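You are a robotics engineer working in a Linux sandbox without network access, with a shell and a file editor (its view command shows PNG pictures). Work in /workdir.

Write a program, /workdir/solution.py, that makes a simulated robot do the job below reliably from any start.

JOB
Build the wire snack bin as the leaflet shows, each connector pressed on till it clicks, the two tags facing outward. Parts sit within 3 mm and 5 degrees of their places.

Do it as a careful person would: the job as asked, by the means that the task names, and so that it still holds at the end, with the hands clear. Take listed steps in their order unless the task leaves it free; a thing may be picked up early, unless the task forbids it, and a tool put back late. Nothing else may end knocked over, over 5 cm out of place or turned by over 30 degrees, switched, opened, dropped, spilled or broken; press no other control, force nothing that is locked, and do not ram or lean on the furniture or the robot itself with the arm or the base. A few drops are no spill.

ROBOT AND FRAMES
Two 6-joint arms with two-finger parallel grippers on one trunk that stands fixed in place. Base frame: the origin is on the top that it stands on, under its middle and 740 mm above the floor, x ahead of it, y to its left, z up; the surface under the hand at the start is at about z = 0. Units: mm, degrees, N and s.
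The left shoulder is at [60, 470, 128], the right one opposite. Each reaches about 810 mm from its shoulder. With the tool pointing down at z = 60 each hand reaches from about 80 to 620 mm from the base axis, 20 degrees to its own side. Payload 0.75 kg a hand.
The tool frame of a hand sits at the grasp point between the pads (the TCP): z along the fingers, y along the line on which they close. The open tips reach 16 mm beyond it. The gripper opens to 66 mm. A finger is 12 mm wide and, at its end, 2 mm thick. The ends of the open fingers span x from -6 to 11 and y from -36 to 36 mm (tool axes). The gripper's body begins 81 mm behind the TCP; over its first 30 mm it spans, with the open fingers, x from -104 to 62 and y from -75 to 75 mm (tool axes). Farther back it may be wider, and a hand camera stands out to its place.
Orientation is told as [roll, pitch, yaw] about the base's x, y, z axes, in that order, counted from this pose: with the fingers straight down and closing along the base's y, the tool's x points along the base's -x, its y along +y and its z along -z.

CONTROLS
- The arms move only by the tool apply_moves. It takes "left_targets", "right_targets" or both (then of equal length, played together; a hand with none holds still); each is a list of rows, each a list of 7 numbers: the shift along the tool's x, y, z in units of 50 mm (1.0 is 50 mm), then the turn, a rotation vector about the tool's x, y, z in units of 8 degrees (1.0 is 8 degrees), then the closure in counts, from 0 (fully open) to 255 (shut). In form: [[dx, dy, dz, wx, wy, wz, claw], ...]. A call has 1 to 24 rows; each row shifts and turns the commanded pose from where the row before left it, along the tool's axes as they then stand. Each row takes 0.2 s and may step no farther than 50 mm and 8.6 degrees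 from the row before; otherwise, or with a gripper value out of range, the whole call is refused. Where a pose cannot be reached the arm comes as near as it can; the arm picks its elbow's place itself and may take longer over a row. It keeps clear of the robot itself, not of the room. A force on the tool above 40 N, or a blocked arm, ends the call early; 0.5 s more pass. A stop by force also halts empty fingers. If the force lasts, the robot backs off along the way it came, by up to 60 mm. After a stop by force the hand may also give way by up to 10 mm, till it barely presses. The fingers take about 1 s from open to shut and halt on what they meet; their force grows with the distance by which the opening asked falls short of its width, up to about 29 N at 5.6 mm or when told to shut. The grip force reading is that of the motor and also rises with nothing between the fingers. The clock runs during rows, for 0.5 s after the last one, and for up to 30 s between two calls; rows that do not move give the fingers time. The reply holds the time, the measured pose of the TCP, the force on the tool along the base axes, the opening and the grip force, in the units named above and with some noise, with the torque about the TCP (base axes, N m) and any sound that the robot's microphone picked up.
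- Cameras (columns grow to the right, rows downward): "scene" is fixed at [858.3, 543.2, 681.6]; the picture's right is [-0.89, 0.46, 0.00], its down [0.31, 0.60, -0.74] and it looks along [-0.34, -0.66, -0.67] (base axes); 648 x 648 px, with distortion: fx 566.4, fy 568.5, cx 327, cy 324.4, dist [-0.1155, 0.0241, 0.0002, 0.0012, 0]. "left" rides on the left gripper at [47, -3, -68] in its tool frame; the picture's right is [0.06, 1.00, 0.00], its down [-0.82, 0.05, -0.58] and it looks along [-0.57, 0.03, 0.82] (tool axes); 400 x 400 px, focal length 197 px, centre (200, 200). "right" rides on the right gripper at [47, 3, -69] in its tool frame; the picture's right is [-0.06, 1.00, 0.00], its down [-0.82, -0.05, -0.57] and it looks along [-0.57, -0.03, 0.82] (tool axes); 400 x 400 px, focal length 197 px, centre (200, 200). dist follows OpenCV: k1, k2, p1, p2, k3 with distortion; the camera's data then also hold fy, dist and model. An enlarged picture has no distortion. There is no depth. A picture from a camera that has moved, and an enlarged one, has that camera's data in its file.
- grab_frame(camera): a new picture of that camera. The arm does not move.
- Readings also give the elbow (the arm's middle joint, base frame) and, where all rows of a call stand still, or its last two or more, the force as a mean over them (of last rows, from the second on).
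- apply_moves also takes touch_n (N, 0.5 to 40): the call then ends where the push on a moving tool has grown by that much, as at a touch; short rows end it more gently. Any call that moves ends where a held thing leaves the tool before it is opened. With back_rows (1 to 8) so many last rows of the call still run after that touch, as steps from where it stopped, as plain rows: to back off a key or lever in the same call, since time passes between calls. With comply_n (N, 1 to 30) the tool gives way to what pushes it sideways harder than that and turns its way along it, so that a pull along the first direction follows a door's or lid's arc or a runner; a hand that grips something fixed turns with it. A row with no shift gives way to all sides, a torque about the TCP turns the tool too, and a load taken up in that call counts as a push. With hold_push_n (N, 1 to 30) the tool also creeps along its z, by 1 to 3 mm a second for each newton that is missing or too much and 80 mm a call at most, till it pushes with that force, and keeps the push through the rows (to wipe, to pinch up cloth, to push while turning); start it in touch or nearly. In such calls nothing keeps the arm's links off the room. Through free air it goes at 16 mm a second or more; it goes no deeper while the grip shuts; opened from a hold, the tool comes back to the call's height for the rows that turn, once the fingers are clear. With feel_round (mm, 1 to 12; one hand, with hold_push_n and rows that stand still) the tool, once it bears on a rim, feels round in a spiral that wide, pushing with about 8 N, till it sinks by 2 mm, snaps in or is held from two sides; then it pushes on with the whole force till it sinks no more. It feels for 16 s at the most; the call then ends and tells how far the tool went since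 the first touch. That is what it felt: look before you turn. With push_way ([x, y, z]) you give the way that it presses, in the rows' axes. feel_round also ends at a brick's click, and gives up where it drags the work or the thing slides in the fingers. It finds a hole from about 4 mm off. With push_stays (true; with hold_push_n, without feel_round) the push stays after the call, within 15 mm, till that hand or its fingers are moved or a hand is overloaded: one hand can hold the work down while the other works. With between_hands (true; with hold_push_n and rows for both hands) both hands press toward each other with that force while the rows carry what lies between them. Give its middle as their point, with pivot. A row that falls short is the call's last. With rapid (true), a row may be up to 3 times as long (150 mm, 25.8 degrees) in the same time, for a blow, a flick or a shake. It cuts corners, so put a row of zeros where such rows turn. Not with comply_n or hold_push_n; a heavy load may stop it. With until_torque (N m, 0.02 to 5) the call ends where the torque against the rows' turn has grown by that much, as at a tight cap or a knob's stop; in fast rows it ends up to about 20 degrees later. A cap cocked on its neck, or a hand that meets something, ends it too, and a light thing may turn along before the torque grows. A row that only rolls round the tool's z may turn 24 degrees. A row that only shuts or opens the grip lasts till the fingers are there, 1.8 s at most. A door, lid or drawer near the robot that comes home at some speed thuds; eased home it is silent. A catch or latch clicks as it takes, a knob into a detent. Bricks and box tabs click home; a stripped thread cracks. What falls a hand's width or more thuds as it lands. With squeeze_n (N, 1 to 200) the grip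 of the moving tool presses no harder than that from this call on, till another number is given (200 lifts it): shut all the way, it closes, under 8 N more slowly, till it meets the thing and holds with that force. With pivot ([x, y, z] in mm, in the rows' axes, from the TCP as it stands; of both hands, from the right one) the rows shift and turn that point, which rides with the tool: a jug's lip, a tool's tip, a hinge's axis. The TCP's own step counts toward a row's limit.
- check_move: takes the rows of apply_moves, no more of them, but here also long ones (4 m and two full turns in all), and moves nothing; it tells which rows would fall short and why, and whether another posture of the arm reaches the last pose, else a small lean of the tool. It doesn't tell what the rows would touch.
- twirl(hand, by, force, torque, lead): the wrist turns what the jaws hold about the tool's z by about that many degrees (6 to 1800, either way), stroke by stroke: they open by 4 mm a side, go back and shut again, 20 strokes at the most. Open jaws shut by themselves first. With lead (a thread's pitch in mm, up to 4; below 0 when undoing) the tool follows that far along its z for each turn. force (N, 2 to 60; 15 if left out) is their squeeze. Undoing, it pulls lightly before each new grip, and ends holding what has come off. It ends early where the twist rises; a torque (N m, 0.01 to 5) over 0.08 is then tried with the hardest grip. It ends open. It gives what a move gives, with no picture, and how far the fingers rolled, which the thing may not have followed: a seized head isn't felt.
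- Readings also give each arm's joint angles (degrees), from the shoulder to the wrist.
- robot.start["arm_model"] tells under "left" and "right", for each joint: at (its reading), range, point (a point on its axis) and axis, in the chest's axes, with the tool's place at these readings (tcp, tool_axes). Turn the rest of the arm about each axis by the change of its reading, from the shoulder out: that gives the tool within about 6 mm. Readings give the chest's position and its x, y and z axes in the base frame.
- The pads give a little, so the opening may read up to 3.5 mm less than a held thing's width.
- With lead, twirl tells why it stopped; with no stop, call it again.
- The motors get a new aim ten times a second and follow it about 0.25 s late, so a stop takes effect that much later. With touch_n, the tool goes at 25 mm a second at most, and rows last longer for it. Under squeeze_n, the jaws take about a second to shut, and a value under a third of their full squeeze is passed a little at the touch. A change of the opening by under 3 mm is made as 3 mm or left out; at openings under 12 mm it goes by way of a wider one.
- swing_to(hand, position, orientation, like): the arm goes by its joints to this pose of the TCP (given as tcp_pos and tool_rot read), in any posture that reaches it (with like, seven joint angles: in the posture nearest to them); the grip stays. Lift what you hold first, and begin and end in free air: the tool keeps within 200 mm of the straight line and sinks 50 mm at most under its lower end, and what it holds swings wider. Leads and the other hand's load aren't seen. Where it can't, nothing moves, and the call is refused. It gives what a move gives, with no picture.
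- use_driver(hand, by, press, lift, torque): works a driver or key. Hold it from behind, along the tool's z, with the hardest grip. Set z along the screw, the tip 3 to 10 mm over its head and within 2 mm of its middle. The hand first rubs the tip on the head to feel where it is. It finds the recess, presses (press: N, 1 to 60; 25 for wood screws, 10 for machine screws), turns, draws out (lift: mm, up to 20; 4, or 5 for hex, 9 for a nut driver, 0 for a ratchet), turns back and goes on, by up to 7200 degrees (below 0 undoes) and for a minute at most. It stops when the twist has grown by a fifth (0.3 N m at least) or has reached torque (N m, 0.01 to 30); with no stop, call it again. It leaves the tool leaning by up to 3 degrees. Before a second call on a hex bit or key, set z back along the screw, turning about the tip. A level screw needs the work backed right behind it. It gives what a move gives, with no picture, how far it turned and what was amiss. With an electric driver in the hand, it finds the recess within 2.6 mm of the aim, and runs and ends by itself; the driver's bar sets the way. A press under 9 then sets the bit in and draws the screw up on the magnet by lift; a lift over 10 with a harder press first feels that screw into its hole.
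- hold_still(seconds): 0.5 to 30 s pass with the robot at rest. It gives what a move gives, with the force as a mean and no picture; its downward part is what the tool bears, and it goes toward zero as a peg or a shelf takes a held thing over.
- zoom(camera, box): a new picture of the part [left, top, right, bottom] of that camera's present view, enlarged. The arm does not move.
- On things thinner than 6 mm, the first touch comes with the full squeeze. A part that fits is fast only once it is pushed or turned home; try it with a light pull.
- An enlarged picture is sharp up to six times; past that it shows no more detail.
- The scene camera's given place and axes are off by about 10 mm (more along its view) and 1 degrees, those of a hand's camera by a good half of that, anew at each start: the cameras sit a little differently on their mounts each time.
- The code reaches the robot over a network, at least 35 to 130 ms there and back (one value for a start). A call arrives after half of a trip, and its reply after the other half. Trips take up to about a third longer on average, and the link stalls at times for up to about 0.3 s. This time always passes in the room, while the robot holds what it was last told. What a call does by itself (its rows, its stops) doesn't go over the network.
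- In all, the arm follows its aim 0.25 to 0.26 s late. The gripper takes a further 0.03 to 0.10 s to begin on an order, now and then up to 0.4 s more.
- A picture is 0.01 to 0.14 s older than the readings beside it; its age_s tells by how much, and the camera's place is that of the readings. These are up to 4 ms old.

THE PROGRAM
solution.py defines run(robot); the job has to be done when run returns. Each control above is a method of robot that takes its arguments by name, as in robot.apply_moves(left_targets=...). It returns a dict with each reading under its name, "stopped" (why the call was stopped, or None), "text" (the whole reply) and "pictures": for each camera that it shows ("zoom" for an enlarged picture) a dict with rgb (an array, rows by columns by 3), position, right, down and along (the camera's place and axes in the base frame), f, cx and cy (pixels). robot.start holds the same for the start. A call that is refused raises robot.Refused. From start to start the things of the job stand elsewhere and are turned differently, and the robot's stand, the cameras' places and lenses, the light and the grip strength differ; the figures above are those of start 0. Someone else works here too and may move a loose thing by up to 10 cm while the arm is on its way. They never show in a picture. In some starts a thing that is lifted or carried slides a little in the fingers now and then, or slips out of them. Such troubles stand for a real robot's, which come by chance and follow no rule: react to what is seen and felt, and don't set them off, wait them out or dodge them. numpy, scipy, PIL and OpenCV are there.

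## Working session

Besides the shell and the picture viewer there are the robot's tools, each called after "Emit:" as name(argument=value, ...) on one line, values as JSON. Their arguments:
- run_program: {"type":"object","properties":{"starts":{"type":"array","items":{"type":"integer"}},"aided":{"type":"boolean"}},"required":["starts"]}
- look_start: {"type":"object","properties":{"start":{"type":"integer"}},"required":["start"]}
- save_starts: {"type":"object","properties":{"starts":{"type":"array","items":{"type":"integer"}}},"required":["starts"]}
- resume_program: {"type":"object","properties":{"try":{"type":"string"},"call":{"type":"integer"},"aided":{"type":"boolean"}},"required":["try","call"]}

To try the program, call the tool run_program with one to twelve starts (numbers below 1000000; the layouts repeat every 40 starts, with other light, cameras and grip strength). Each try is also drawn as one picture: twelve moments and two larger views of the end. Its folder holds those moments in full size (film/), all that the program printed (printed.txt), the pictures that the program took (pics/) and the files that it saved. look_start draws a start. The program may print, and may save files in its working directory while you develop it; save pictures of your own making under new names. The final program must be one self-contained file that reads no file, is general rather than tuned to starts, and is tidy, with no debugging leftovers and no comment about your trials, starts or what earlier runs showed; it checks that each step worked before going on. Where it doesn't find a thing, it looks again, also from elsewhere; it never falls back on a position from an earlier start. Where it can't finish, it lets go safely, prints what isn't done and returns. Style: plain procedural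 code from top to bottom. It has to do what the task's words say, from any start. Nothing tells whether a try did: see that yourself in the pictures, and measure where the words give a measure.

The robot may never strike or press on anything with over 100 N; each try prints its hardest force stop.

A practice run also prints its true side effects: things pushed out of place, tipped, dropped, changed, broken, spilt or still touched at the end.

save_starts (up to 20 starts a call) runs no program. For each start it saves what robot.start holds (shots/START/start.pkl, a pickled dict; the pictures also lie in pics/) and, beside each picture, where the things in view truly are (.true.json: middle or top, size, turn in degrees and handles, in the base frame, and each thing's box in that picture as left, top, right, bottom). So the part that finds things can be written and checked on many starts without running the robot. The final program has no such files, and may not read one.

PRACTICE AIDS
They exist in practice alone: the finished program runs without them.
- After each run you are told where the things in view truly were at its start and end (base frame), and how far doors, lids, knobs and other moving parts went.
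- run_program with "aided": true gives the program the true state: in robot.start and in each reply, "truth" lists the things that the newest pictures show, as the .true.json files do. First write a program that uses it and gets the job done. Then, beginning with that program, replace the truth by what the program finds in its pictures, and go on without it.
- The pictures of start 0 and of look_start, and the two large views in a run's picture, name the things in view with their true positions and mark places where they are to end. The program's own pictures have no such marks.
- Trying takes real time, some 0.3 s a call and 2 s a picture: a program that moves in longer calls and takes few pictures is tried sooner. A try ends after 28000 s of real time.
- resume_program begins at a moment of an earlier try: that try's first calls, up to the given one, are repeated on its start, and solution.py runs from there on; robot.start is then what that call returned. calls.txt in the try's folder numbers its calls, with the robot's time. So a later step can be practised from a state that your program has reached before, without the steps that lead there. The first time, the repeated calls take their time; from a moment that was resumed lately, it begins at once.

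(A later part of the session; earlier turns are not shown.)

```bash
cd /workdir; cat src/a_geom.py src/b_parts.py src/c_arm.py
```

```text
"""Builds the wire snack bin: seven grids into the floor, six connectors on top, two tags on the front.

Lengths are in mm, angles in degrees, poses are 4 x 4 matrices in the base frame.
"""
import itertools
import math
from types import SimpleNamespace

import cv2
import numpy as np
from scipy.optimize import least_squares
from scipy.sparse import coo_matrix
from scipy.sparse.csgraph import dijkstra
from scipy.spatial.distance import cdist
from scipy.spatial.transform import Rotation

# ------------------------------------------------------------------ poses

EX, EY, EZ = np.eye(3)
ORIGIN = np.zeros(3)
TOOL_DOWN = np.diag([-1.0, 1.0, -1.0])
TO_RADIANS = np.array([1, 1, 1, math.pi / 180, math.pi / 180, math.pi / 180])


def length(v):
    return np.linalg.norm(v, axis=-1)


def unit(v):
    v = np.asarray(v, float)
    return v / np.maximum(length(v), 1e-9)[..., None]


def about(axis, degrees):
    """Rotation about axis 0, 1 or 2; several angles give several matrices."""
    angle = np.radians(degrees)
    R = np.zeros(np.shape(angle) + (3, 3))
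    i, j = (axis + 1) % 3, (axis + 2) % 3
    R[..., axis, axis] = 1
    R[..., i, i] = R[..., j, j] = np.cos(angle)
    R[..., j, i] = np.sin(angle)
    R[..., i, j] = -R[..., j, i]
    return R


def turn(vector):
    """Rotation matrix of a rotation vector in radians."""
    return cv2.Rodrigues(np.array(vector, float))[0]


def turn_vector(R):
    return Rotation.from_matrix(R).as_rotvec()


def pose(R=np.eye(3), p=ORIGIN):
    T = np.zeros(np.broadcast_shapes(np.shape(R)[:-2], np.shape(p)[:-1]) + (4, 4))
    T[..., :3, :3], T[..., :3, 3], T[..., 3, 3] = R, p, 1
    return T


def shift(x=0.0, y=0.0, z=0.0):
    return pose(p=(x, y, z))


def spin(axis, degrees):
    return pose(about(axis, degrees))


def inverse(T):
    R = np.swapaxes(T[..., :3, :3], -1, -2)
    return pose(R, -(R @ T[..., :3, 3:])[..., 0])


def carry(T, points):
    """Points moved by a pose, or by each of several poses."""
    moved = np.asarray(points, float) @ np.swapaxes(T[..., :3, :3], -1, -2)
    return moved + (T[..., None, :3, 3] if np.ndim(points) > 1 else T[..., :3, 3])


def nudge(step):
    """Pose of a step: shift in mm, then rotation vector in radians."""
    return pose(turn(step[3:]), step[:3])


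def step_of(T):
    return np.concatenate([T[..., :3, 3], turn_vector(T[..., :3, :3])], axis=-1)


def apart(A, B):
    """Distance and angle between two poses."""
    step = step_of(inverse(A) @ B)
    return length(step[..., :3]), np.degrees(length(step[..., 3:]))


def blend(A, B, share):
    step = turn_vector(A[:3, :3].T @ B[:3, :3])
    return pose(A[:3, :3] @ turn(step * share), A[:3, 3] + share * (B[:3, 3] - A[:3, 3]))


def bearing(v):
    return np.degrees(np.arctan2(v[..., 1], v[..., 0]))


def tool_pose(p, heading, tilt):
    """Fingers at p, pointing down and by `tilt` toward `heading`."""
    return pose(about(2, heading) @ about(1, -np.asarray(tilt)) @ TOOL_DOWN, p)


def every(*values):
    """All combinations of the given values, one array for each."""
    return [axis.ravel() for axis in np.meshgrid(*values, indexing="ij")]


# ------------------------------------------------------------------ the arms' build

SIDES = ("left", "right")
SIGN = {"left": -1.0, "right": 1.0}
SHOULDER = {"left": np.array([60.0, 470.0, 128.2]), "right": np.array([60.0, -470.0, 128.2])}
UPPER_ARM = np.array([60.0, 0.0, 300.0])
FOREARM, HAND = 300.0, 199.7
JOINT_LOW = np.array([-120.0, -70.0, 30.0, -130.0, 14.0, -168.0])
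JOINT_HIGH = np.array([120.0, 65.0, 150.0, 130.0, 120.0, 168.0])


def chain(side, q):
    """Tool pose, and a point and the axis of each joint, at the joint angles q."""
    s = SIGN[side]
    waist = about(2, s * q[..., 0])
    elbow = SHOULDER[side] + waist @ about(1, q[..., 1]) @ UPPER_ARM
    forearm = waist @ about(1, q[..., 1] + q[..., 2])
    wrist = elbow + FOREARM * forearm[..., 2]
    rolled = forearm @ about(2, s * q[..., 3])
    R = rolled @ about(1, q[..., 4]) @ about(2, s * q[..., 5])
    shoulder = np.broadcast_to(SHOULDER[side], elbow.shape)
    points = np.stack([shoulder, shoulder, elbow, wrist, wrist, wrist], axis=-2)
    axes = np.stack([s * waist[..., 2], waist[..., 1], waist[..., 1], s * forearm[..., 2], rolled[..., 1],
                     s * R[..., 2]], axis=-2)
    return pose(R, wrist + HAND * R[..., 2]), points, axes


def forward(side, q):
    return chain(side, q)[0]


def jacobian(side, q):
    """Motion of the TCP (base axes; mm, radians) for a radian of each joint."""
    T, points, axes = chain(side, q)
    return np.vstack([np.cross(axes, T[:3, 3] - points).T, axes.T])


def joints_for(side, T, like=None):
    """Joint angles for a tool pose, elbow up; NaN where it is too far."""
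    s = SIGN[side]
    w = T[..., :3, 3] - HAND * T[..., :3, 2] - SHOULDER[side]
    upper = length(UPPER_ARM)
    cosine = (length(w) ** 2 - upper ** 2 - FOREARM ** 2) / (2 * upper * FOREARM)
    bend, kink = np.arccos(np.where(np.abs(cosine) > 1, np.nan, cosine)), math.atan2(UPPER_ARM[0], UPPER_ARM[2])
    lean = np.arctan2(length(w[..., :2]), w[..., 2]) - np.arctan2(FOREARM * np.sin(bend), upper + FOREARM * cosine)
    waist, shoulder, elbow = bearing(w), np.degrees(lean - kink), np.degrees(bend + kink)
    M = np.swapaxes(about(2, waist) @ about(1, shoulder + elbow), -1, -2) @ T[..., :3, :3]
    pitch = np.degrees(np.arccos(np.clip(M[..., 2, 2], -1, 1)))
    q = np.stack([s * waist, shoulder, elbow, s * bearing(M[..., 2]), pitch,
                  s * bearing(M[..., 2, :] * [-1, 1, 1])], axis=-1)
    if like is not None:
        q[..., 3::2] += 360 * np.round((like[3::2] - q[..., 3::2]) / 360)
    return q


def posture_cost(q):
    """Infinite beyond the joints' working range; high near its ends and with the arm stretched out."""
    room_left = np.minimum(q - JOINT_LOW, JOINT_HIGH - q)
    cost = (np.maximum(1 - room_left / [20, 20, 30, 40, 25, 25], 0) ** 2) @ [1, 1, 4, 1, 2, 1]
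    return np.where((room_left > 0).all(axis=-1), cost + np.abs(q[..., 5]) / 400, np.inf)


def finger_balls():
    """One finger as balls (x, y, z, radius), y counted from its pad."""
    balls = []
    for z in (14.5, 11, 7, 2, -4, -11, -19, -28, -39, -52, -67):
        back = 16 - z
        inner, outer = 0.096 * back, np.interp(back, (0, 46, 71), (2, 21, 26))
        radius = max((outer - inner) / 2, 1.4)
        low, high = -min(6 + 0.38 * back, 34) + radius, min(6 + 0.31 * back, 29) - radius
        count = math.ceil((high - low) / max(4.5, 1.3 * radius)) + 1
        balls += [(x, inner + radius, z, radius) for x in np.linspace(low, high, count)]
    return np.array(balls)


FINGER = finger_balls()
PALM = np.array([(x, y, -94, 15.5) for x in (-23, -3, 17) for y in np.linspace(-63, 63, 7)]
                + [(-10, 0, -125, 35), (-10, 0, -160, 35), (-95, 0, -122, 33), (-55, 0, -110, 20),
                   (50, 0, -88, 16), (36, 0, -100, 14)])


def hand_balls(opening):
    finger = FINGER + [0, opening / 2, 0, 0]
    return np.vstack([finger, finger * [1, -1, 1, 1], PALM])


def moved_balls(T, balls):
    centres = carry(T, balls[..., :3])
    return np.concatenate([centres, np.broadcast_to(balls[..., 3:], centres.shape[:-1] + (1,))], axis=-1)


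def arm_balls(side, q, hand):
    """The whole arm as balls: first those of `hand` (tool frame), then forearm and upper arm."""
    T, points, _ = chain(side, q)
    shoulder, elbow, wrist = points[..., 1:2, :], points[..., 2:3, :], points[..., 3:4, :]
    shares = np.linspace(0, 1, 7, endpoint=False)[:, None]
    links = np.concatenate([wrist + shares * (elbow - wrist), elbow + shares * (shoulder - elbow)], axis=-2)
    radii = np.broadcast_to(np.linspace(40, 54, 14)[:, None], links.shape[:-1] + (1,))
    return np.concatenate([moved_balls(T, hand), np.concatenate([links, radii], axis=-1)], axis=-2)

# ------------------------------------------------------------------ the things on the table
# A shape has solids (to keep clear of), wires (dark lines: two ends and a radius), marks (points on
# wires and edges that pictures are matched to) and balls (its bulk while it is carried).

AT, ALONG, FACE_A, FACE_B, RADIUS, OUTLINE = slice(0, 3), slice(3, 6), slice(6, 9), slice(9, 12), 12, 13
BOARD_TOP = 9.0
FEET = [(x, y) for x in (-125.0, 0.0, 125.0) for y in (-62.5, 62.5)]


def solid(centre, half, is_round=False, opaque=True, R=np.eye(3)):
    return SimpleNamespace(pose=pose(R, centre), half=np.array(half, float), is_round=is_round, opaque=opaque)


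def moved_wires(T, wires):
    return np.hstack([carry(T, wires[:, :3]), carry(T, wires[:, 3:6]), wires[:, 6:]])


def moved_marks(T, marks):
    turned = (marks[:, 3:12].reshape(-1, 3) @ T[:3, :3].T).reshape(-1, 9)
    return np.hstack([carry(T, marks[:, AT]), turned, marks[:, 12:]])


def wire_marks(wires):
    shares = [(cell + part) / 5 for cell in range(5) for part in (0.27, 0.5, 0.73)]
    return [[*(w[:3] + share * (w[3:6] - w[:3])), *unit(w[3:6] - w[:3]), *[0] * 6, w[6], 0]
            for w in wires for share in shares]


def box_marks(box, spacing, outline=False):
    marks = []
    for axis, a, b in itertools.product(range(3), (-1, 1), (-1, 1)):
        along, first, second = np.roll(np.eye(3), -axis, axis=0)
        count = math.ceil(2 * box.half[axis] / spacing)
        for share in (np.arange(count) + 0.5) * 2 / count - 1:
            point = box.pose[:3, 3] + box.half * (share * along + a * first + b * second)
            marks.append([*point, *along, *(a * first), *(b * second), 0, outline])
    return marks


def connector_marks():
    marks = []
    for angle in np.arange(0, 360, 7.5):
        out, around, _ = about(2, angle).T
        marks.append([*(17.7 * out + 9.7 * EZ), *around, *EZ, *out, 0, 0])
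        if 20 < angle % 90 < 70:
            marks.append([*(18 * out - 10 * EZ), *around, *-EZ, *out, 0, 0])
        marks += [[*(18 * out + z * EZ), *EZ, *about(2, angle - 3.75)[:, 0], *about(2, angle + 3.75)[:, 0], 0, 1]
                  for z in (-7, -3.5, 0, 3.5, 7)]
        if angle % 90 == 0:
            marks += [[*(17.85 * out + y * around + z * EZ), *EZ, *out, *out, 0, 0]
                      for y in (-2.3, 2.3) for z in (-4, -2, 0, 2, 3.5)]
            marks += [[*(18 * out + y * around + 5 * EZ), *around, *out, *out, 0, 0] for y in (-0.8, 0.8)]
    return marks


def shape(solids, wires=np.zeros((0, 7)), marks=(), balls=(), alike=(np.eye(4),)):
    """`alike` lists the turns that leave the shape as it is."""
    return SimpleNamespace(solids=solids, wires=wires, marks=np.array(wire_marks(wires) + list(marks), float),
                           balls=np.array(balls, float), alike=np.array(alike))


def make_shapes():
    lines = np.linspace(-56, 56, 6)
    grid = np.array([[*ends, 2 if abs(at) > 50 else 1] for at in lines
                     for ends in ((at, 0, -56, at, 0, 56), (-56, 0, at, 56, 0, at))], float)
    fine = np.linspace(-56, 56, 21)
    grid_balls = [(x, 0, z, 2) for i, x in enumerate(fine) for k, z in enumerate(fine)
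                  if i % 20 == 0 or k % 20 == 0 or i % 4 == k % 4 == 0]
    floor = np.vstack([moved_wires(pose(about(0, 90), (x, 0, 2)), grid) for x in (-62.5, 62.5)])
    leaning = pose(about(1, -30.5), (0, 0, 1))
    panels = np.array([(0, y, low, 0, y, low + 130, 0.4) for y in np.linspace(-202, 202, 5) for low in (7, 137)]
                      + [(0, y, z, 0, y + 202, z, 0.4) for y in (-202, 0) for z in (7, 137, 267)], float)
    board = solid((0, 0, BOARD_TOP / 2), (128, 88.5, BOARD_TOP / 2))
    fins = [solid((-98, y, 27.5), (2, 26.5, 18.5)) for y in (-45, 45)]
    rack = solid((0, 0, BOARD_TOP / 2), (139.5, 75, BOARD_TOP / 2))
    tag = [solid((0, 0, 15.5), (22, 5.5, 5.5)), solid((0, -4, -5.5), (22, 1.5, 15.5)), solid((0, 4, 2), (22, 1.5, 8))]
    tag_balls = [(x, y, z, 1.5) for x in np.linspace(-20.5, 20.5, 7)
                 for y, low in ((-4, -19.5), (4, -4.5)) for z in np.linspace(low, 19.5, 6)]
    rim = [(*about(2, angle)[:2, 0] * 15, z, 3) for angle in range(0, 360, 20) for z in (-7, 0, 7)]
    return {
        "grid": shape([solid(ORIGIN, (58, 2, 58), opaque=False)], grid, balls=grid_balls,
                      alike=[spin(1, a) @ spin(2, b) for a in (0, 90, 180, 270) for b in (0, 180)]),
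        "floor": shape([solid((0, 0, 2), (121, 58, 2), opaque=False)]
                       + [solid((x, y, 10), (18, 18, 10), is_round=True) for x, y in FEET], floor,
                       balls=[(x, y, 19, 18) for x in np.linspace(-125, 125, 11) for y in (-62.5, -21, 21, 62.5)]),
        "connector": shape([solid(ORIGIN, (18, 18, 10), is_round=True)], marks=connector_marks(),
                           balls=rim + [(0, 0, 0, 10)], alike=spin(2, (0, 90, 180, 270))),
        "tag": shape(tag, marks=[mark for box in tag for mark in box_marks(box, 4, True)], balls=tag_balls),
        "rack": shape([rack] + [solid((0, y, 19), (135, 7, 10)) for y in (-56, 56)], marks=box_marks(rack, 25, True)),
        "board": shape([board] + fins, marks=box_marks(board, 16, True) + [mark for fin in fins for mark in box_marks(fin, 9)
                                                             if mark[2] > BOARD_TOP + 1]),
        "leaflet": shape([solid(carry(leaning, (-25, 0, 148)), (25, 211, 150), R=leaning[:3, :3]),
                          solid((-135, 0, 55), (60, 211, 55))], moved_wires(leaning, panels)),
    }


SHAPES = make_shapes()
LETTERING = solid((0, -5.5, -5.5), (18, 0.2, 4))
RACK_SLOTS = [pose(about(2, 90), (37.0 * place, 0, 67)) for place in range(-3, 4)]

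# The places of the parts in the floor's frame, in the leaflet's order; the front is toward -y.
GRID_SEATS = ([shift(x, 62.5, 63) for x in (-62.5, 62.5)] + [pose(about(2, 90), (x, 0, 63)) for x in (0, -125, 125)]
              + [shift(x, -62.5, 63) for x in (-62.5, 62.5)])
CONNECTOR_SEATS = [shift(x, y, 116) for x, y in FEET]
TAG_SEATS = {"sweet": shift(-62.5, -62.5, 111), "salty": shift(62.5, -62.5, 111)}


def new_thing(kind, T, word=None, base=None):
    """`base` is the thing that it is fitted to and moves with, `word` is what a tag says."""
    return SimpleNamespace(kind=kind, shape=SHAPES[kind], pose=T, word=word, base=base, seat=None, clicked=False)


def move_thing(room, thing, T):
    change = T @ inverse(thing.pose)
    for part in room.things:
        if part.base is thing:
            part.pose = change @ part.pose
    thing.pose = T


def others(room, *things):
    return [thing for thing in room.things if all(thing is not left_out for left_out in things)]


def solids_of(things, opaque_only=False):
    """The robot's post and the things' solids as arrays: poses, half sizes, roundness."""
    listed = [(thing.pose @ s.pose, s.half, s.is_round) for thing in things for s in thing.shape.solids
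              if s.opaque or not opaque_only]
    return [np.array(column) for column in zip((shift(z=900), (30, 30, 900), True), *listed)]


def gaps(solids, balls, plenty=60.0, table=True):
    """The gap between each ball and the nearest solid or the table."""
    flat = balls.reshape(-1, 4)
    gap = np.minimum(flat[:, 2] - flat[:, 3], plenty) if table else np.full(len(flat), float(plenty))
    reach = cdist(solids[0][:, :3, 3], flat[:, :3]) - flat[:, 3]
    for T, half, is_round, away in zip(*solids, reach):
        near = np.flatnonzero(away < np.linalg.norm(half) + gap)
        if len(near):
            local = np.abs((flat[near, :3] - T[:3, 3]) @ T[:3, :3])
            if is_round:
                local[:, 0], local[:, 1] = length(local[:, :2]), 0
            beyond = local - half
            distance = length(np.maximum(beyond, 0)) + np.minimum(beyond.max(axis=1), 0)
            gap[near] = np.minimum(gap[near], distance - flat[near, 3])
    return gap.reshape(balls.shape[:-1])

# ------------------------------------------------------------------ moving the arms
# arm.q holds the true joint angles (reading plus calibrated offset), arm.aim the angles commanded.

STIFFNESS = np.radians([130.0, 250.0, 230.0, 70.0, 70.0, 70.0])  # N m for a degree
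FULL_OPENING = 66.0


class Setback(Exception):
    """A step did not work; the text says what was amiss."""


def read_pose(reply, side):
    turned = Rotation.from_euler("xyz", reply[side + "_tool_rot"], degrees=True)
    return pose(turned.as_matrix() @ TOOL_DOWN, reply[side + "_tcp_pos"])


def camera_pose(picture):
    u, _, vt = np.linalg.svd(np.array([picture["right"], picture["down"], picture["along"]], float).T)
    return pose(u @ vt, picture["position"])


def new_arm(start, side):
    tool = read_pose(start, side)
    mount = inverse(tool) @ camera_pose(start["pictures"][side])
    read = joints_for(side, tool, np.delete(start[side + "_joint angles"], 2))
    return SimpleNamespace(side=side, offset=np.zeros(6), q=read, tool=tool, aim=read, slack=np.zeros(6),
                           told_mount=mount, mount=mount, opening=FULL_OPENING, width=FULL_OPENING,
                           force=np.zeros(3), held=None, grip=None)


def take_in(room, reply):
    """Notes a reply's readings; what a hand holds goes with it."""
    for side, arm in room.arms.items():
        like = np.delete(reply[side + "_joint angles"], 2)
        read = joints_for(side, read_pose(reply, side), like)
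        if not np.abs(read - like).max() < 3:
            read = like
        arm.q = read + arm.offset
        arm.tool = forward(side, arm.q)
        arm.width = reply[side + "_gripper_width"]
        arm.force = np.array(reply.get(side + "_mean force", reply[side + "_ft_force"]))
        if arm.held is not None:
            arm.held.pose = arm.tool @ arm.grip
    room.clicks += any(sound in reply["text"].lower() for sound in ("snap", "click"))


def give(side, q):
    """How far each joint sags under the arm's weight, and how far friction lets it lag, in degrees."""
    sag = 0.0028 * np.linalg.norm((chain(side, q)[1][3] - SHOULDER[side])[:2])
    return np.array([0, sag, 0.45, 0, 0, 0]), np.array([0.15, 0.25 + 0.5 * sag, 0.27, 0.1, 0.15, 0.12])


def aim_for(arm, q, slack):
    sag, lag = give(arm.side, q)
    return q - arm.offset - sag + slack * lag


def strain(arm):
    """The part of the command that neither sag nor friction accounts for."""
    return arm.aim - aim_for(arm, arm.q, arm.slack)


def resync(room, arm):
    """Makes the robot's commanded pose and ours the same again, where the arm now stands."""
    arm.aim, arm.slack = aim_for(arm, arm.q, 0), np.zeros(6)
    T = forward(arm.side, arm.aim)
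    angles = Rotation.from_matrix(T[:3, :3] @ TOOL_DOWN).as_euler("xyz", degrees=True)
    try:
        take_in(room, room.robot.swing_to(hand=arm.side, position=T[:3, 3].tolist(), orientation=angles.tolist(),
                                          like=np.insert(arm.aim, 2, 0).tolist()))
    except room.robot.Refused:
        arm.aim = arm.q - arm.offset


def play(room, arm, aims, rest=1):
    """Sends the command through a list of joint angles, then lets `rest` rows pass."""
    claw = float(round(255 * (1 - arm.opening / FULL_OPENING)))
    rows, before, start = [], arm.q, arm.aim
    for aim in aims:
        line = forward(arm.side, np.linspace(arm.aim, aim, 13))
        far, wide = apart(line[:-1], line[1:])
        count = math.ceil(max(12 * far.max() / 40, 12 * wide.max() / 8, np.abs(aim - arm.aim).max() / 9, 0.5))
        line = forward(arm.side, np.linspace(arm.aim, aim, count + 1))
        steps = step_of(inverse(line[:-1]) @ line[1:]) / TO_RADIANS / [50, 50, 50, 8, 8, 8]
        rows += [step + [claw] for step in steps.tolist()]
        arm.aim = aim
    rows += [[0.0] * 6 + [claw]] * rest
    for first in range(0, len(rows), 24):
        reply = room.robot.apply_moves(**{arm.side + "_targets": rows[first:first + 24]})
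        take_in(room, reply)
        if reply["stopped"]:
            resync(room, arm)
            raise Setback(f"the {arm.side} arm was stopped: {reply['stopped']}")
    taken_up = (arm.aim - start) - (arm.q - before)
    arm.slack = np.clip(arm.slack + taken_up / give(arm.side, arm.q)[1], -1, 1)


def follow(room, arm, path, keep=1.0, rest=1):
    """Leads the arm through true joint angles, making up for sag and friction.
    With keep = 1 the error that is left over from the last move is made up for as well."""
    extra, slack, last, aims = keep * strain(arm), arm.slack, arm.q, []
    for q in path:
        way = q - last
        slack = slack + (np.sign(way) - slack) * np.minimum(np.abs(way) / 0.08, np.where(np.abs(way) > 1, 1, 0.75))
        aims.append(aim_for(arm, q, slack) + extra)
        last = q
    before = arm.q
    play(room, arm, aims, rest)
    arm.slack = np.where(np.abs(arm.q - before) > 0.5, slack, arm.slack)


def line_to(arm, T):
    """Joint angles along the straight line from the tool's pose to T."""
    far, wide = apart(arm.tool, T)
    count = math.ceil(max(far / 20, wide / 6, 0.5))
    path = [joints_for(arm.side, blend(arm.tool, T, (i + 1) / count), arm.q) for i in range(count)]
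    if np.isnan(path).any():
        raise Setback(f"the {arm.side} arm cannot reach that far")
    return path


def glide(room, arm, T, rest=1):
    path = line_to(arm, T)
    follow(room, arm, path, keep=1.0 if len(path) < 3 else 0.0, rest=rest)


def miss(arm, T, point):
    """From where the tool-frame `point` is to where it would be with the tool at T."""
    return carry(T, point) - carry(arm.tool, point)


def settle(room, arm, T, way, point=(0, 0, 0), across=0.6, along=2.0, tries=7):
    """Corrects the pose till the tool-frame `point` is within `across` mm of the line through its goal."""
    for _ in range(tries):
        off = miss(arm, T, point)
        if np.linalg.norm(np.cross(off, way)) < across and abs(off @ way) < along and apart(arm.tool, T)[1] < 0.6:
            return
        glide(room, arm, T)


def stretch(arm, since):
    """How far (base axes, mm) the command has run ahead of the tool since the strain was `since`."""
    return jacobian(arm.side, arm.q)[:3] @ np.radians(strain(arm) - since)


def ease_to(room, arm, T, way, point=(0, 0, 0), step=3.0, near=0.7, limit=9.0):
    """Goes to T along `way` in short, corrected steps, till it is there or held up; gives the mm still to go."""
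    free = strain(arm)
    for _ in range(int(miss(arm, T, point) @ way / step) + 9):
        left = miss(arm, T, point) @ way
        if left < near or np.linalg.norm(stretch(arm, free)) > limit:
            break
        glide(room, arm, shift(*(-way * max(left - step, 0))) @ T)
    return miss(arm, T, point) @ way


def relax(room, arm):
    """Takes the push off whatever the tool bears on."""
    play(room, arm, [aim_for(arm, arm.q, 0)])
    arm.slack = np.zeros(6)


def push(room, arm, T, force):
    """One step toward pushing with `force` (base axes, N), the tool turned as in T."""
    J = jacobian(arm.side, arm.q)
    lacking = force + arm.force
    lacking *= min(1.0, 5.0 / max(np.linalg.norm(lacking), 1e-6))
    twist = np.concatenate([np.zeros(3), turn_vector(T[:3, :3] @ arm.tool[:3, :3].T)])
    change = J[:3].T @ lacking / 1000 / STIFFNESS + 0.7 * np.degrees(np.linalg.solve(J, twist))
    play(room, arm, [arm.aim + change], rest=2)


def set_fingers(room, arm, opening):
    rows = 2 + math.ceil(abs(opening - arm.width) / 13)
    arm.opening = opening
    play(room, arm, [], rest=rows)
```

```bash
cd /workdir; cat src/d_see.py
```

```text
# ------------------------------------------------------------------ pictures

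WORK_MIDDLE, WORK_HALF = np.array([480.0, 30.0, 0.0]), np.array([260.0, 540.0])  # the table within reach
TURNS = 12  # directions in which lines are looked for
RESTING = (15, 15, 0.6, 0.2, 0.2, 8)  # doubt (mm, degrees) about the pose of a thing that stands on the table
LOOSE = (15, 15, 15, 15, 15, 15)


def eye_of(room, camera):
    return room.scene_pose if camera == "scene" else room.arms[camera].tool @ room.arms[camera].mount


def new_view(room, camera, picture):
    """A picture with its camera's true pose, and the robot as it stood in it."""
    rgb = cv2.GaussianBlur(picture["rgb"].astype(np.float32), (0, 0), 0.7)
    T = eye_of(room, camera)
    robot = np.vstack([arm_balls(side, arm.q, hand_balls(arm.width)) for side, arm in room.arms.items()])
    robot = robot[length(robot[:, :3] - T[:3, 3]) > robot[:, 3] + 8]
    view = SimpleNamespace(camera=camera, rgb=rgb, logs=np.log(rgb + 12), gray=np.log(rgb.mean(axis=2) + 12),
                           taken_at=T, pose=T, doubt=np.array([1, 1, 1, 0.1, 0.1, 0.1]) * (2 if camera == "scene" else 1), f=picture["f"],
                           centre=np.array([picture["cx"], picture["cy"]]) - 0.5, size=len(rgb), robot=robot, maps={})
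    if camera not in room.white:
        room.white[camera] = table_colour(view)
    view.white = room.white[camera]
    return view


def look(room, camera, middle, half):
    """An enlarged picture of what lies within `half` mm of a point."""
    lens = room.lenses[camera]
    local = carry(inverse(eye_of(room, camera)), middle)
    slope = local[:2] / max(local[2], 1)
    size, bend = len(lens["rgb"]), 1 + lens.get("dist", [0])[0] * min(slope @ slope, 1)
    reach = round(np.clip(lens["f"] * half * (1 + slope @ slope) / length(local), size / 12 + 0.5, size / 2 - 1))
    x, y = np.clip([lens["cx"], lens["cy"]] + lens["f"] * slope * bend, reach, size - reach).round().astype(int).tolist()
    reply = room.robot.zoom(camera=camera, box=[x - reach, y - reach, x + reach, y + reach])
    return new_view(room, camera, reply["pictures"]["zoom"])


def table_colour(view):
    """The colour in which this camera shows the white table."""
    pixels = np.stack(np.meshgrid(*[np.linspace(2, view.size - 3, 50)] * 2), axis=-1)
    on_table = (np.abs(spot_at(view, pixels, 0) - WORK_MIDDLE)[..., :2] < 0.8 * WORK_HALF).all(axis=-1)
    colours = sample(view.rgb, pixels)[on_table | (on_table.sum() < 50)]
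    return np.median(colours[colours.min(axis=1) >= np.percentile(colours.min(axis=1), 55)], axis=0)


def project(view, points):
    """Pixels of base-frame points, and how many pixels a mm spans there."""
    local = carry(inverse(view.pose), points)
    scale = view.f / np.maximum(local[..., 2], 1.0)
    return view.centre + local[..., :2] * scale[..., None], scale


def sample(image, pixels):
    return cv2.remap(image, pixels.astype(np.float32), None, cv2.INTER_LINEAR, borderMode=cv2.BORDER_REPLICATE)


def depths(solids, eye, rays, shrink=0.0):
    """How far along each ray from the eye each solid begins; infinite where the ray misses it."""
    poses, halves, is_round = solids
    halves = halves[:, None] - shrink
    start, ray = carry(inverse(poses), eye)[:, None], rays @ poses[:, :3, :3] + 1e-9
    near, far = (-np.sign(ray) * halves - start) / ray, (np.sign(ray) * halves - start) / ray
    start, ray = start[is_round, :, :2], ray[is_round, :, :2]
    a, b = (ray ** 2).sum(-1), (ray * start).sum(-1)
    root = np.sqrt(np.maximum(b * b - a * ((start ** 2).sum(-1) - halves[is_round, :, 0] ** 2), 0))
    near[is_round, :, :2], far[is_round, :, :2] = ((-b - root) / a)[..., None], ((-b + root) / a)[..., None]
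    near = np.maximum(np.maximum(near[..., 0], near[..., 1]), np.maximum(near[..., 2], 0))
    return np.where(near + 1e-3 < np.minimum(np.minimum(far[..., 0], far[..., 1]), far[..., 2]), near, np.inf)


def free_sight(eye, rays, solids, balls):
    """How far the eye sees along each ray before a solid or a ball is in the way."""
    to_ball = balls[:, :3] - eye
    ahead = to_ball @ rays.T
    grazed = (ahead > 0) & ((to_ball ** 2).sum(-1)[:, None] - ahead ** 2 < (balls[:, 3:] + 1.5) ** 2)
    return np.minimum(depths(solids, eye, rays, 0.6).min(axis=0), np.where(grazed, ahead, np.inf).min(axis=0))


def in_sight(eye, points, solids, balls):
    return free_sight(eye, unit(points - eye), solids, balls) > length(points - eye) - 1.5


def rays_through(view, pixels):
    local = np.concatenate([(pixels - view.centre) / view.f, np.ones(pixels.shape[:-1] + (1,))], axis=-1)
    return unit(local) @ view.pose[:3, :3].T


def spot_at(view, pixels, height):
    """Where the rays through the pixels come down to that height."""
    rays = rays_through(view, pixels)
    return view.pose[:3, 3] + rays * ((height - view.pose[2, 3]) / np.minimum(rays[..., 2], -1e-3))[..., None]


def facing(eye, marks):
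    """Which marks face the eye; marks of an outline count only where they are one."""
    toward = unit(eye[..., None, :] - marks[:, AT])
    a, b = (marks[:, FACE_A] * toward).sum(-1), (marks[:, FACE_B] * toward).sum(-1)
    flat = (marks[:, FACE_A] == marks[:, FACE_B]).all(axis=1)
    edge = np.where(marks[:, OUTLINE] > 0, a * b < 0, np.maximum(a, b) > np.where(flat, 0.3, 0.05))
    return (edge | (marks[:, RADIUS] > 0)) & (np.abs((marks[:, ALONG] * toward).sum(-1)) < 0.95)


def visible(view, marks, solids):
    pixels, _ = project(view, marks[:, AT])
    eye = view.pose[:3, 3]
    shown = facing(eye, marks) & (pixels > 4).all(axis=1) & (pixels < view.size - 5).all(axis=1)
    shown &= (marks[:, AT] - eye) @ view.pose[:3, 2] > 25
    if shown.any():
        shown[shown] = in_sight(eye, marks[shown, AT], solids, view.robot)
    return shown


def wire_picture(view, wires):
    """For each pixel that a wire covers, how many pixels a mm spans on the nearest one."""
    stops = wires[:, None, :3] + np.linspace(0, 1, 6)[:, None] * (wires[:, None, 3:6] - wires[:, None, :3])
    pieces = np.stack([stops[:, :-1], stops[:, 1:]], axis=2).reshape(-1, 2, 3)
    ends, scale = project(view, pieces)
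    aside = unit(ends[:, 1] - ends[:, 0])[:, None, ::-1] * [1, -1] * (np.repeat(wires[:, 6], 5)[:, None] * scale)[..., None]
    corners = np.concatenate([ends + aside, (ends - aside)[:, ::-1]], axis=1)
    shown = (scale.max(axis=1) < view.f / 20) & (corners.max(axis=1) > 0).all(axis=1) & (corners.min(axis=1) < view.size).all(axis=1)
    picture = np.zeros((view.size, view.size), np.float32)
    for piece in sorted(np.flatnonzero(shown), key=lambda piece: scale[piece, 0]):
        cv2.fillConvexPoly(picture, (16 * corners[piece]).astype(np.int32), float(scale[piece].mean()), shift=4)
    return picture


def lines_at(view, marks):
    """The marks in a picture: pixels, pixels for a mm, directions along, directions across (outward at an edge)."""
    pixels, scale = project(view, marks[:, AT])
    along = unit(project(view, marks[:, AT] + marks[:, ALONG])[0] - pixels)
    across = along[:, ::-1] * [1, -1]
    outward = project(view, marks[:, AT] + marks[:, FACE_A] + marks[:, FACE_B])[0] - pixels
    return pixels, scale, along, across * np.where((across * outward).sum(1) < 0, -1, 1)[:, None]


def open_sides(view, marks, wires, reach):
    """Which sides of each mark have no other wire within the reach of the search; an edge minds only those in front."""
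    pixels, scale, _, across = lines_at(view, marks)
    away = (marks[:, RADIUS] * scale + 1.6)[:, None] + np.outer(0.6 * reach * scale, np.linspace(0, 1, 5))
    spots = np.round(pixels[:, None] + np.multiply.outer([-1, 1], away[..., None] * across[:, None]))
    is_wire = marks[:, RADIUS] > 0
    sides = sample(wires, spots.reshape(-1, 5, 2)).reshape(2, -1, 5).max(axis=2) <= np.where(is_wire, 0, 0.97 * scale)
    return sides & (is_wire | sides.all(axis=0))


def tint(view, word):
    """How much each pixel has the colour of that tag; above 0.5 it is the tag's."""
    if word not in view.maps:
        red, green, blue = np.moveaxis(view.rgb / view.white, 2, 0)
        if word == "sweet":
            strength = (red + blue - 2 * green) / (0.3 + 0.7 * red) / 0.4
        else:
            strength = 0.5 + ((green - blue) / (0.6 + 0.4 * green) - 0.25) / 0.16
        view.maps[word] = np.clip(strength, 0, 1).astype(np.float32)
    return view.maps[word]


def measure(view, marks, sides, reach, word):
    """Looks across each mark for its wire or edge. Gives the pixels found, the directions across and which count."""
    pixels, scale, along, across = lines_at(view, marks)
    shares = np.linspace(-1, 1, 25)
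    span = np.maximum(reach * scale, 1.5)[:, None]
    gap = np.maximum(np.maximum(0.2 * scale, 0.8)[:, None], span / 12)

    def rise(image, offset):
        line = pixels[:, None] + across[:, None] * (span * shares + offset)[..., None]
        beside, step = (along * np.maximum(0.6 * scale, 1)[:, None])[:, None], (across * gap)[:, None]
        return sum(sample(image, line + k * beside + step) - sample(image, line + k * beside - step)
                   for k in (-1, 0, 1)) / 3

    if word:
        strength = np.maximum(-rise(tint(view, word), 0), 0) / 3
    else:
        half = np.maximum(marks[:, RADIUS] * scale, 1.0)[:, None]
        flanks = np.maximum([-rise(view.gray, -half), rise(view.gray, half)], 0)
        dark = np.sqrt(np.where(sides[..., None], flanks, flanks[::-1]).prod(axis=0))
        strength = np.where(marks[:, RADIUS, None] > 0, dark, length(rise(view.logs, 0)) / 1.7)
    best = np.argmax(np.sqrt(strength) * np.exp(-0.4 * shares ** 2), axis=1)
    rows, peak = np.arange(len(best)), np.clip(best, 1, len(shares) - 2)
    for _ in range(3):
        peak = np.clip(peak + np.argmax([strength[rows, peak + k] for k in (-1, 0, 1)], axis=0) - 1, 1, len(shares) - 2)
    before, top, after = (strength[rows, peak + k] for k in (-1, 0, 1))
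    fraction = np.clip(0.5 * (before - after) / np.minimum(before - 2 * top + after, -1e-9), -1, 1)
    found = pixels + across * span * (shares[peak] + fraction / 12)[:, None]
    return found, across, (top > 0.045) & (top >= before) & (top >= after)


def marks_of(room, thing, apart_from=()):
    """The marks of a thing and of the grids fitted to it, in its own frame."""
    parts = [part for part in others(room, *apart_from) if part.base is thing and part.kind == "grid"]
    return np.vstack([thing.shape.marks] + [moved_marks(inverse(thing.pose) @ part.pose, part.shape.marks)
                                            for part in parts])


def observe(room, views, things, marks, reach):
    """What each view shows of each thing's marks."""
    scene = others(room, *things) + list(things)
    solids = solids_of(scene, opaque_only=True)
    wires = np.vstack([moved_wires(thing.pose, thing.shape.wires) for thing in scene])
    sightings = []
    for v, view in enumerate(views):
        covered = wire_picture(view, wires)
        for t, thing in enumerate(things):
            placed = moved_marks(thing.pose, marks[t])
            shown = np.flatnonzero(visible(view, placed, solids))
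            sides = open_sides(view, placed[shown], covered, reach) if len(shown) else np.zeros((2, 0), bool)
            shown, sides = shown[sides.any(axis=0)], sides[:, sides.any(axis=0)]
            if len(shown):
                found, across, counts = measure(view, placed[shown], sides, reach, thing.word)
                sightings.append(SimpleNamespace(view=v, thing=t, points=marks[t][shown, AT], found=found,
                                                 across=across, counts=counts))
    return sightings


def fit(room, views, things, doubts, reaches=(4, 2, 1), anchor=None):
    """Moves the things, and the cameras as far as their poses are in doubt, till the marks lie on what the
    views show. The camera `anchor` stays. Gives for each thing how many marks show and which share fits."""
    marks = [marks_of(room, thing, things) for thing in things]
    doubts = list(doubts) + [view.doubt * (0.2 if view.camera == anchor else 1) for view in views]
    stiffness = ((np.array(doubts) * TO_RADIANS) ** -2).ravel()
    first_poses = [thing.pose for thing in things]
    steps = np.array([np.zeros(6)] * len(things) + [step_of(inverse(view.taken_at) @ view.pose) for view in views])
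    for reach in reaches:
        sightings = observe(room, views, things, marks, reach)
        for _ in range(4):
            H, b = np.diag(stiffness), -stiffness * steps.ravel()
            for seen in sightings:
                view, M = views[seen.view], inverse(views[seen.view].pose) @ things[seen.thing].pose
                local = carry(M, seen.points)
                scale = view.f / local[:, 2]
                error = ((seen.found - view.centre - local[:, :2] * scale[:, None]) * seen.across).sum(1)
                pull = np.c_[seen.across, -(seen.across * local[:, :2]).sum(1) / local[:, 2]] * scale[:, None]
                own = pull @ M[:3, :3]
                J = np.c_[own, np.cross(seen.points, own), -pull, -np.cross(local, pull)]
                weight = seen.counts / (1 + (error / np.maximum(0.45 * reach * scale, 0.6)) ** 2) ** 2
                weight /= np.maximum(0.4, 0.3 * scale) ** 2
                at = np.r_[6 * seen.thing + np.arange(6), 6 * (len(things) + seen.view) + np.arange(6)]
                H[np.ix_(at, at)] += J.T @ (J * weight[:, None])
                b[at] += J.T @ (weight * error)
                seen.fits = seen.counts & (np.abs(error) < np.maximum(0.55 * scale, 0.7))
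            steps += np.linalg.solve(H, b).reshape(-1, 6)
            for t, thing in sorted(enumerate(things), key=lambda pair: pair[1].base is not None):
                move_thing(room, thing, first_poses[t] @ nudge(steps[t]))
            for view, step in zip(views, steps[len(things):]):
                view.pose = view.taken_at @ nudge(step)
    fits = [np.concatenate([[]] + [seen.fits for seen in sightings if seen.thing == t]) for t in range(len(things))]
    return [(len(each), each.sum() / max(len(each), 1)) for each in fits]


# ------------------------------------------------------------------ searching a picture


def line_maps(view, wires, scale):
    """For each direction, how strongly a dark wire (or else an edge) runs through or near each pixel."""
    key = (wires, round(2 * math.log2(scale)))
    if key not in view.maps:
        blur = max((1.2 if wires else 0.7) * scale, 0.6)
        image = cv2.GaussianBlur(view.gray if wires else view.logs, (0, 0), blur)
        orders = ((2, 0), (1, 1), (0, 2)) if wires else ((1, 0), (0, 1))
        slopes = [cv2.Sobel(image, cv2.CV_32F, *order) for order in orders]
        power = []
        for angle in np.arange(TURNS) * math.pi / TURNS:
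            x, y = -math.sin(angle), math.cos(angle)
            if wires:
                power.append((x * x * slopes[0] + 2 * x * y * slopes[1] + y * y * slopes[2]) * (blur ** 2 + 1) / 0.5)
            else:
                power.append(np.sqrt(cv2.transform((x * slopes[0] + y * slopes[1]) ** 2, np.ones((1, 3))))
                             * math.hypot(blur, 1) / 1.6)
        maps = []
        for k in range(TURNS):
            lines = np.clip(power[k] - np.abs(power[k - TURNS // 2]), 0, 1)
            lines = cv2.GaussianBlur(lines, (0, 0), max(scale, 0.7))
            maps.append((lines - 0.7 * cv2.blur(lines, (int(20 * scale) | 1,) * 2)).astype(np.float16))
        view.maps[key] = np.array(maps)
    return view.maps[key]


def line_strength(view, maps, points, directions):
    pixels, _ = project(view, points)
    way = np.round(bearing(project(view, points + directions)[0] - pixels) * TURNS / 180).astype(int) % TURNS
    inside = ((pixels > 0) & (pixels < view.size - 1)).all(axis=-1)
    column, row = np.moveaxis(np.clip(np.round(pixels), 0, view.size - 1).astype(int), -1, 0)
    return maps[way, row, column].astype(np.float32) * inside


def best_pose(room, views, thing, poses):
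    """The one among nearby poses at which the thing's marks meet the most lines."""
    solids, marks = solids_of(others(room, thing), opaque_only=True), thing.shape.marks
    total = np.zeros(len(poses))
    for view in views:
        eye = view.pose[:3, 3]
        shown = facing(carry(inverse(poses), eye), marks) & in_sight(eye, carry(thing.pose, marks[:, AT]), solids, view.robot)
        maps = line_maps(view, thing.kind == "grid", project(view, thing.pose[:3, 3])[1])
        directions = marks[:, ALONG] @ np.swapaxes(poses[:, :3, :3], 1, 2)
        total += (line_strength(view, maps, carry(poses, marks[:, AT]), directions) * shown).sum(axis=1)
    return poses[np.argmax(total)]


def locate(room, views, thing, doubt=RESTING, reach=9.0):
    """Slides each picture till the thing's marks meet the most lines, and fits it from there, in the first
    camera's frame."""
    marks = moved_marks(thing.pose, marks_of(room, thing))
    x, y = every(*[np.arange(-reach, reach + 0.1, 0.75)] * 2)
    for view in views:
        shown = marks[visible(view, marks, solids_of(room.things, opaque_only=True))]
        slides, total = np.c_[x, y] @ view.pose[:3, :2].T, np.zeros(len(x))
        for wires in set(shown[:, RADIUS] > 0):
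            some = shown[(shown[:, RADIUS] > 0) == wires]
            maps = line_maps(view, wires, np.median(project(view, some[:, AT])[1]))
            total += line_strength(view, maps, some[:, AT] - slides[:, None], some[:, ALONG]).sum(axis=1)
        view.pose = pose(p=slides[np.argmax((total + 1) * (1 - 0.02 * np.hypot(x, y)))]) @ view.pose
    return fit(room, views, [thing], [doubt], (3, 2, 1.2), views[0].camera)[0]


def sweep(view, marks, stances, middle, half, step, count):
    """Slides the marks, in each of the given stances, over a part of the table; gives the best poses."""
    cells = np.ceil(np.array(half) / step).astype(int)
    pad = math.ceil(length(marks[:, AT]).max() / step) + 1
    x, y = (middle[i] + step * np.arange(-cells[i] - pad, cells[i] + pad + 1) for i in range(2))
    table = np.stack([*np.meshgrid(x, y, indexing="ij"), np.zeros((len(x), len(y)))], axis=-1)
    scale = project(view, np.array([middle[0], middle[1], 0]))[1]
    layers, scores = {}, []
    for stance in stances:
        placed = moved_marks(stance, marks)
        placed = placed[facing(view.pose[:3, 3] - [middle[0], middle[1], 0], placed)]
        heights = np.round(placed[:, 2] / step).astype(int)
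        ways = np.round(placed[:, ALONG] * np.where(placed[:, ALONG] @ [1, 0.01, 3] < 0, -4, 4)[:, None]).astype(int)
        total = np.zeros(2 * cells + 1, np.float32)
        for (i, k), height, way, radius in zip(np.round(placed[:, :2] / step).astype(int) + pad, heights, ways,
                                               placed[:, RADIUS]):
            key = (bool(radius > 0), height, *way)
            if key not in layers:
                layers[key] = line_strength(view, line_maps(view, key[0], scale), table + height * step * EZ, way / 4)
            total += layers[key][i:i + total.shape[0], k:k + total.shape[1]]
        scores.append(total / max(len(placed), 1))
    scores, found = np.array(scores), []
    spots = table[pad:-pad, pad:-pad]
    for _ in range(count):
        stance, i, k = np.unravel_index(np.argmax(scores), scores.shape)
        found.append(shift(*spots[i, k]) @ stances[stance])
        scores[:, length(spots - spots[i, k]) < 8 * step] = -1
    return found
```

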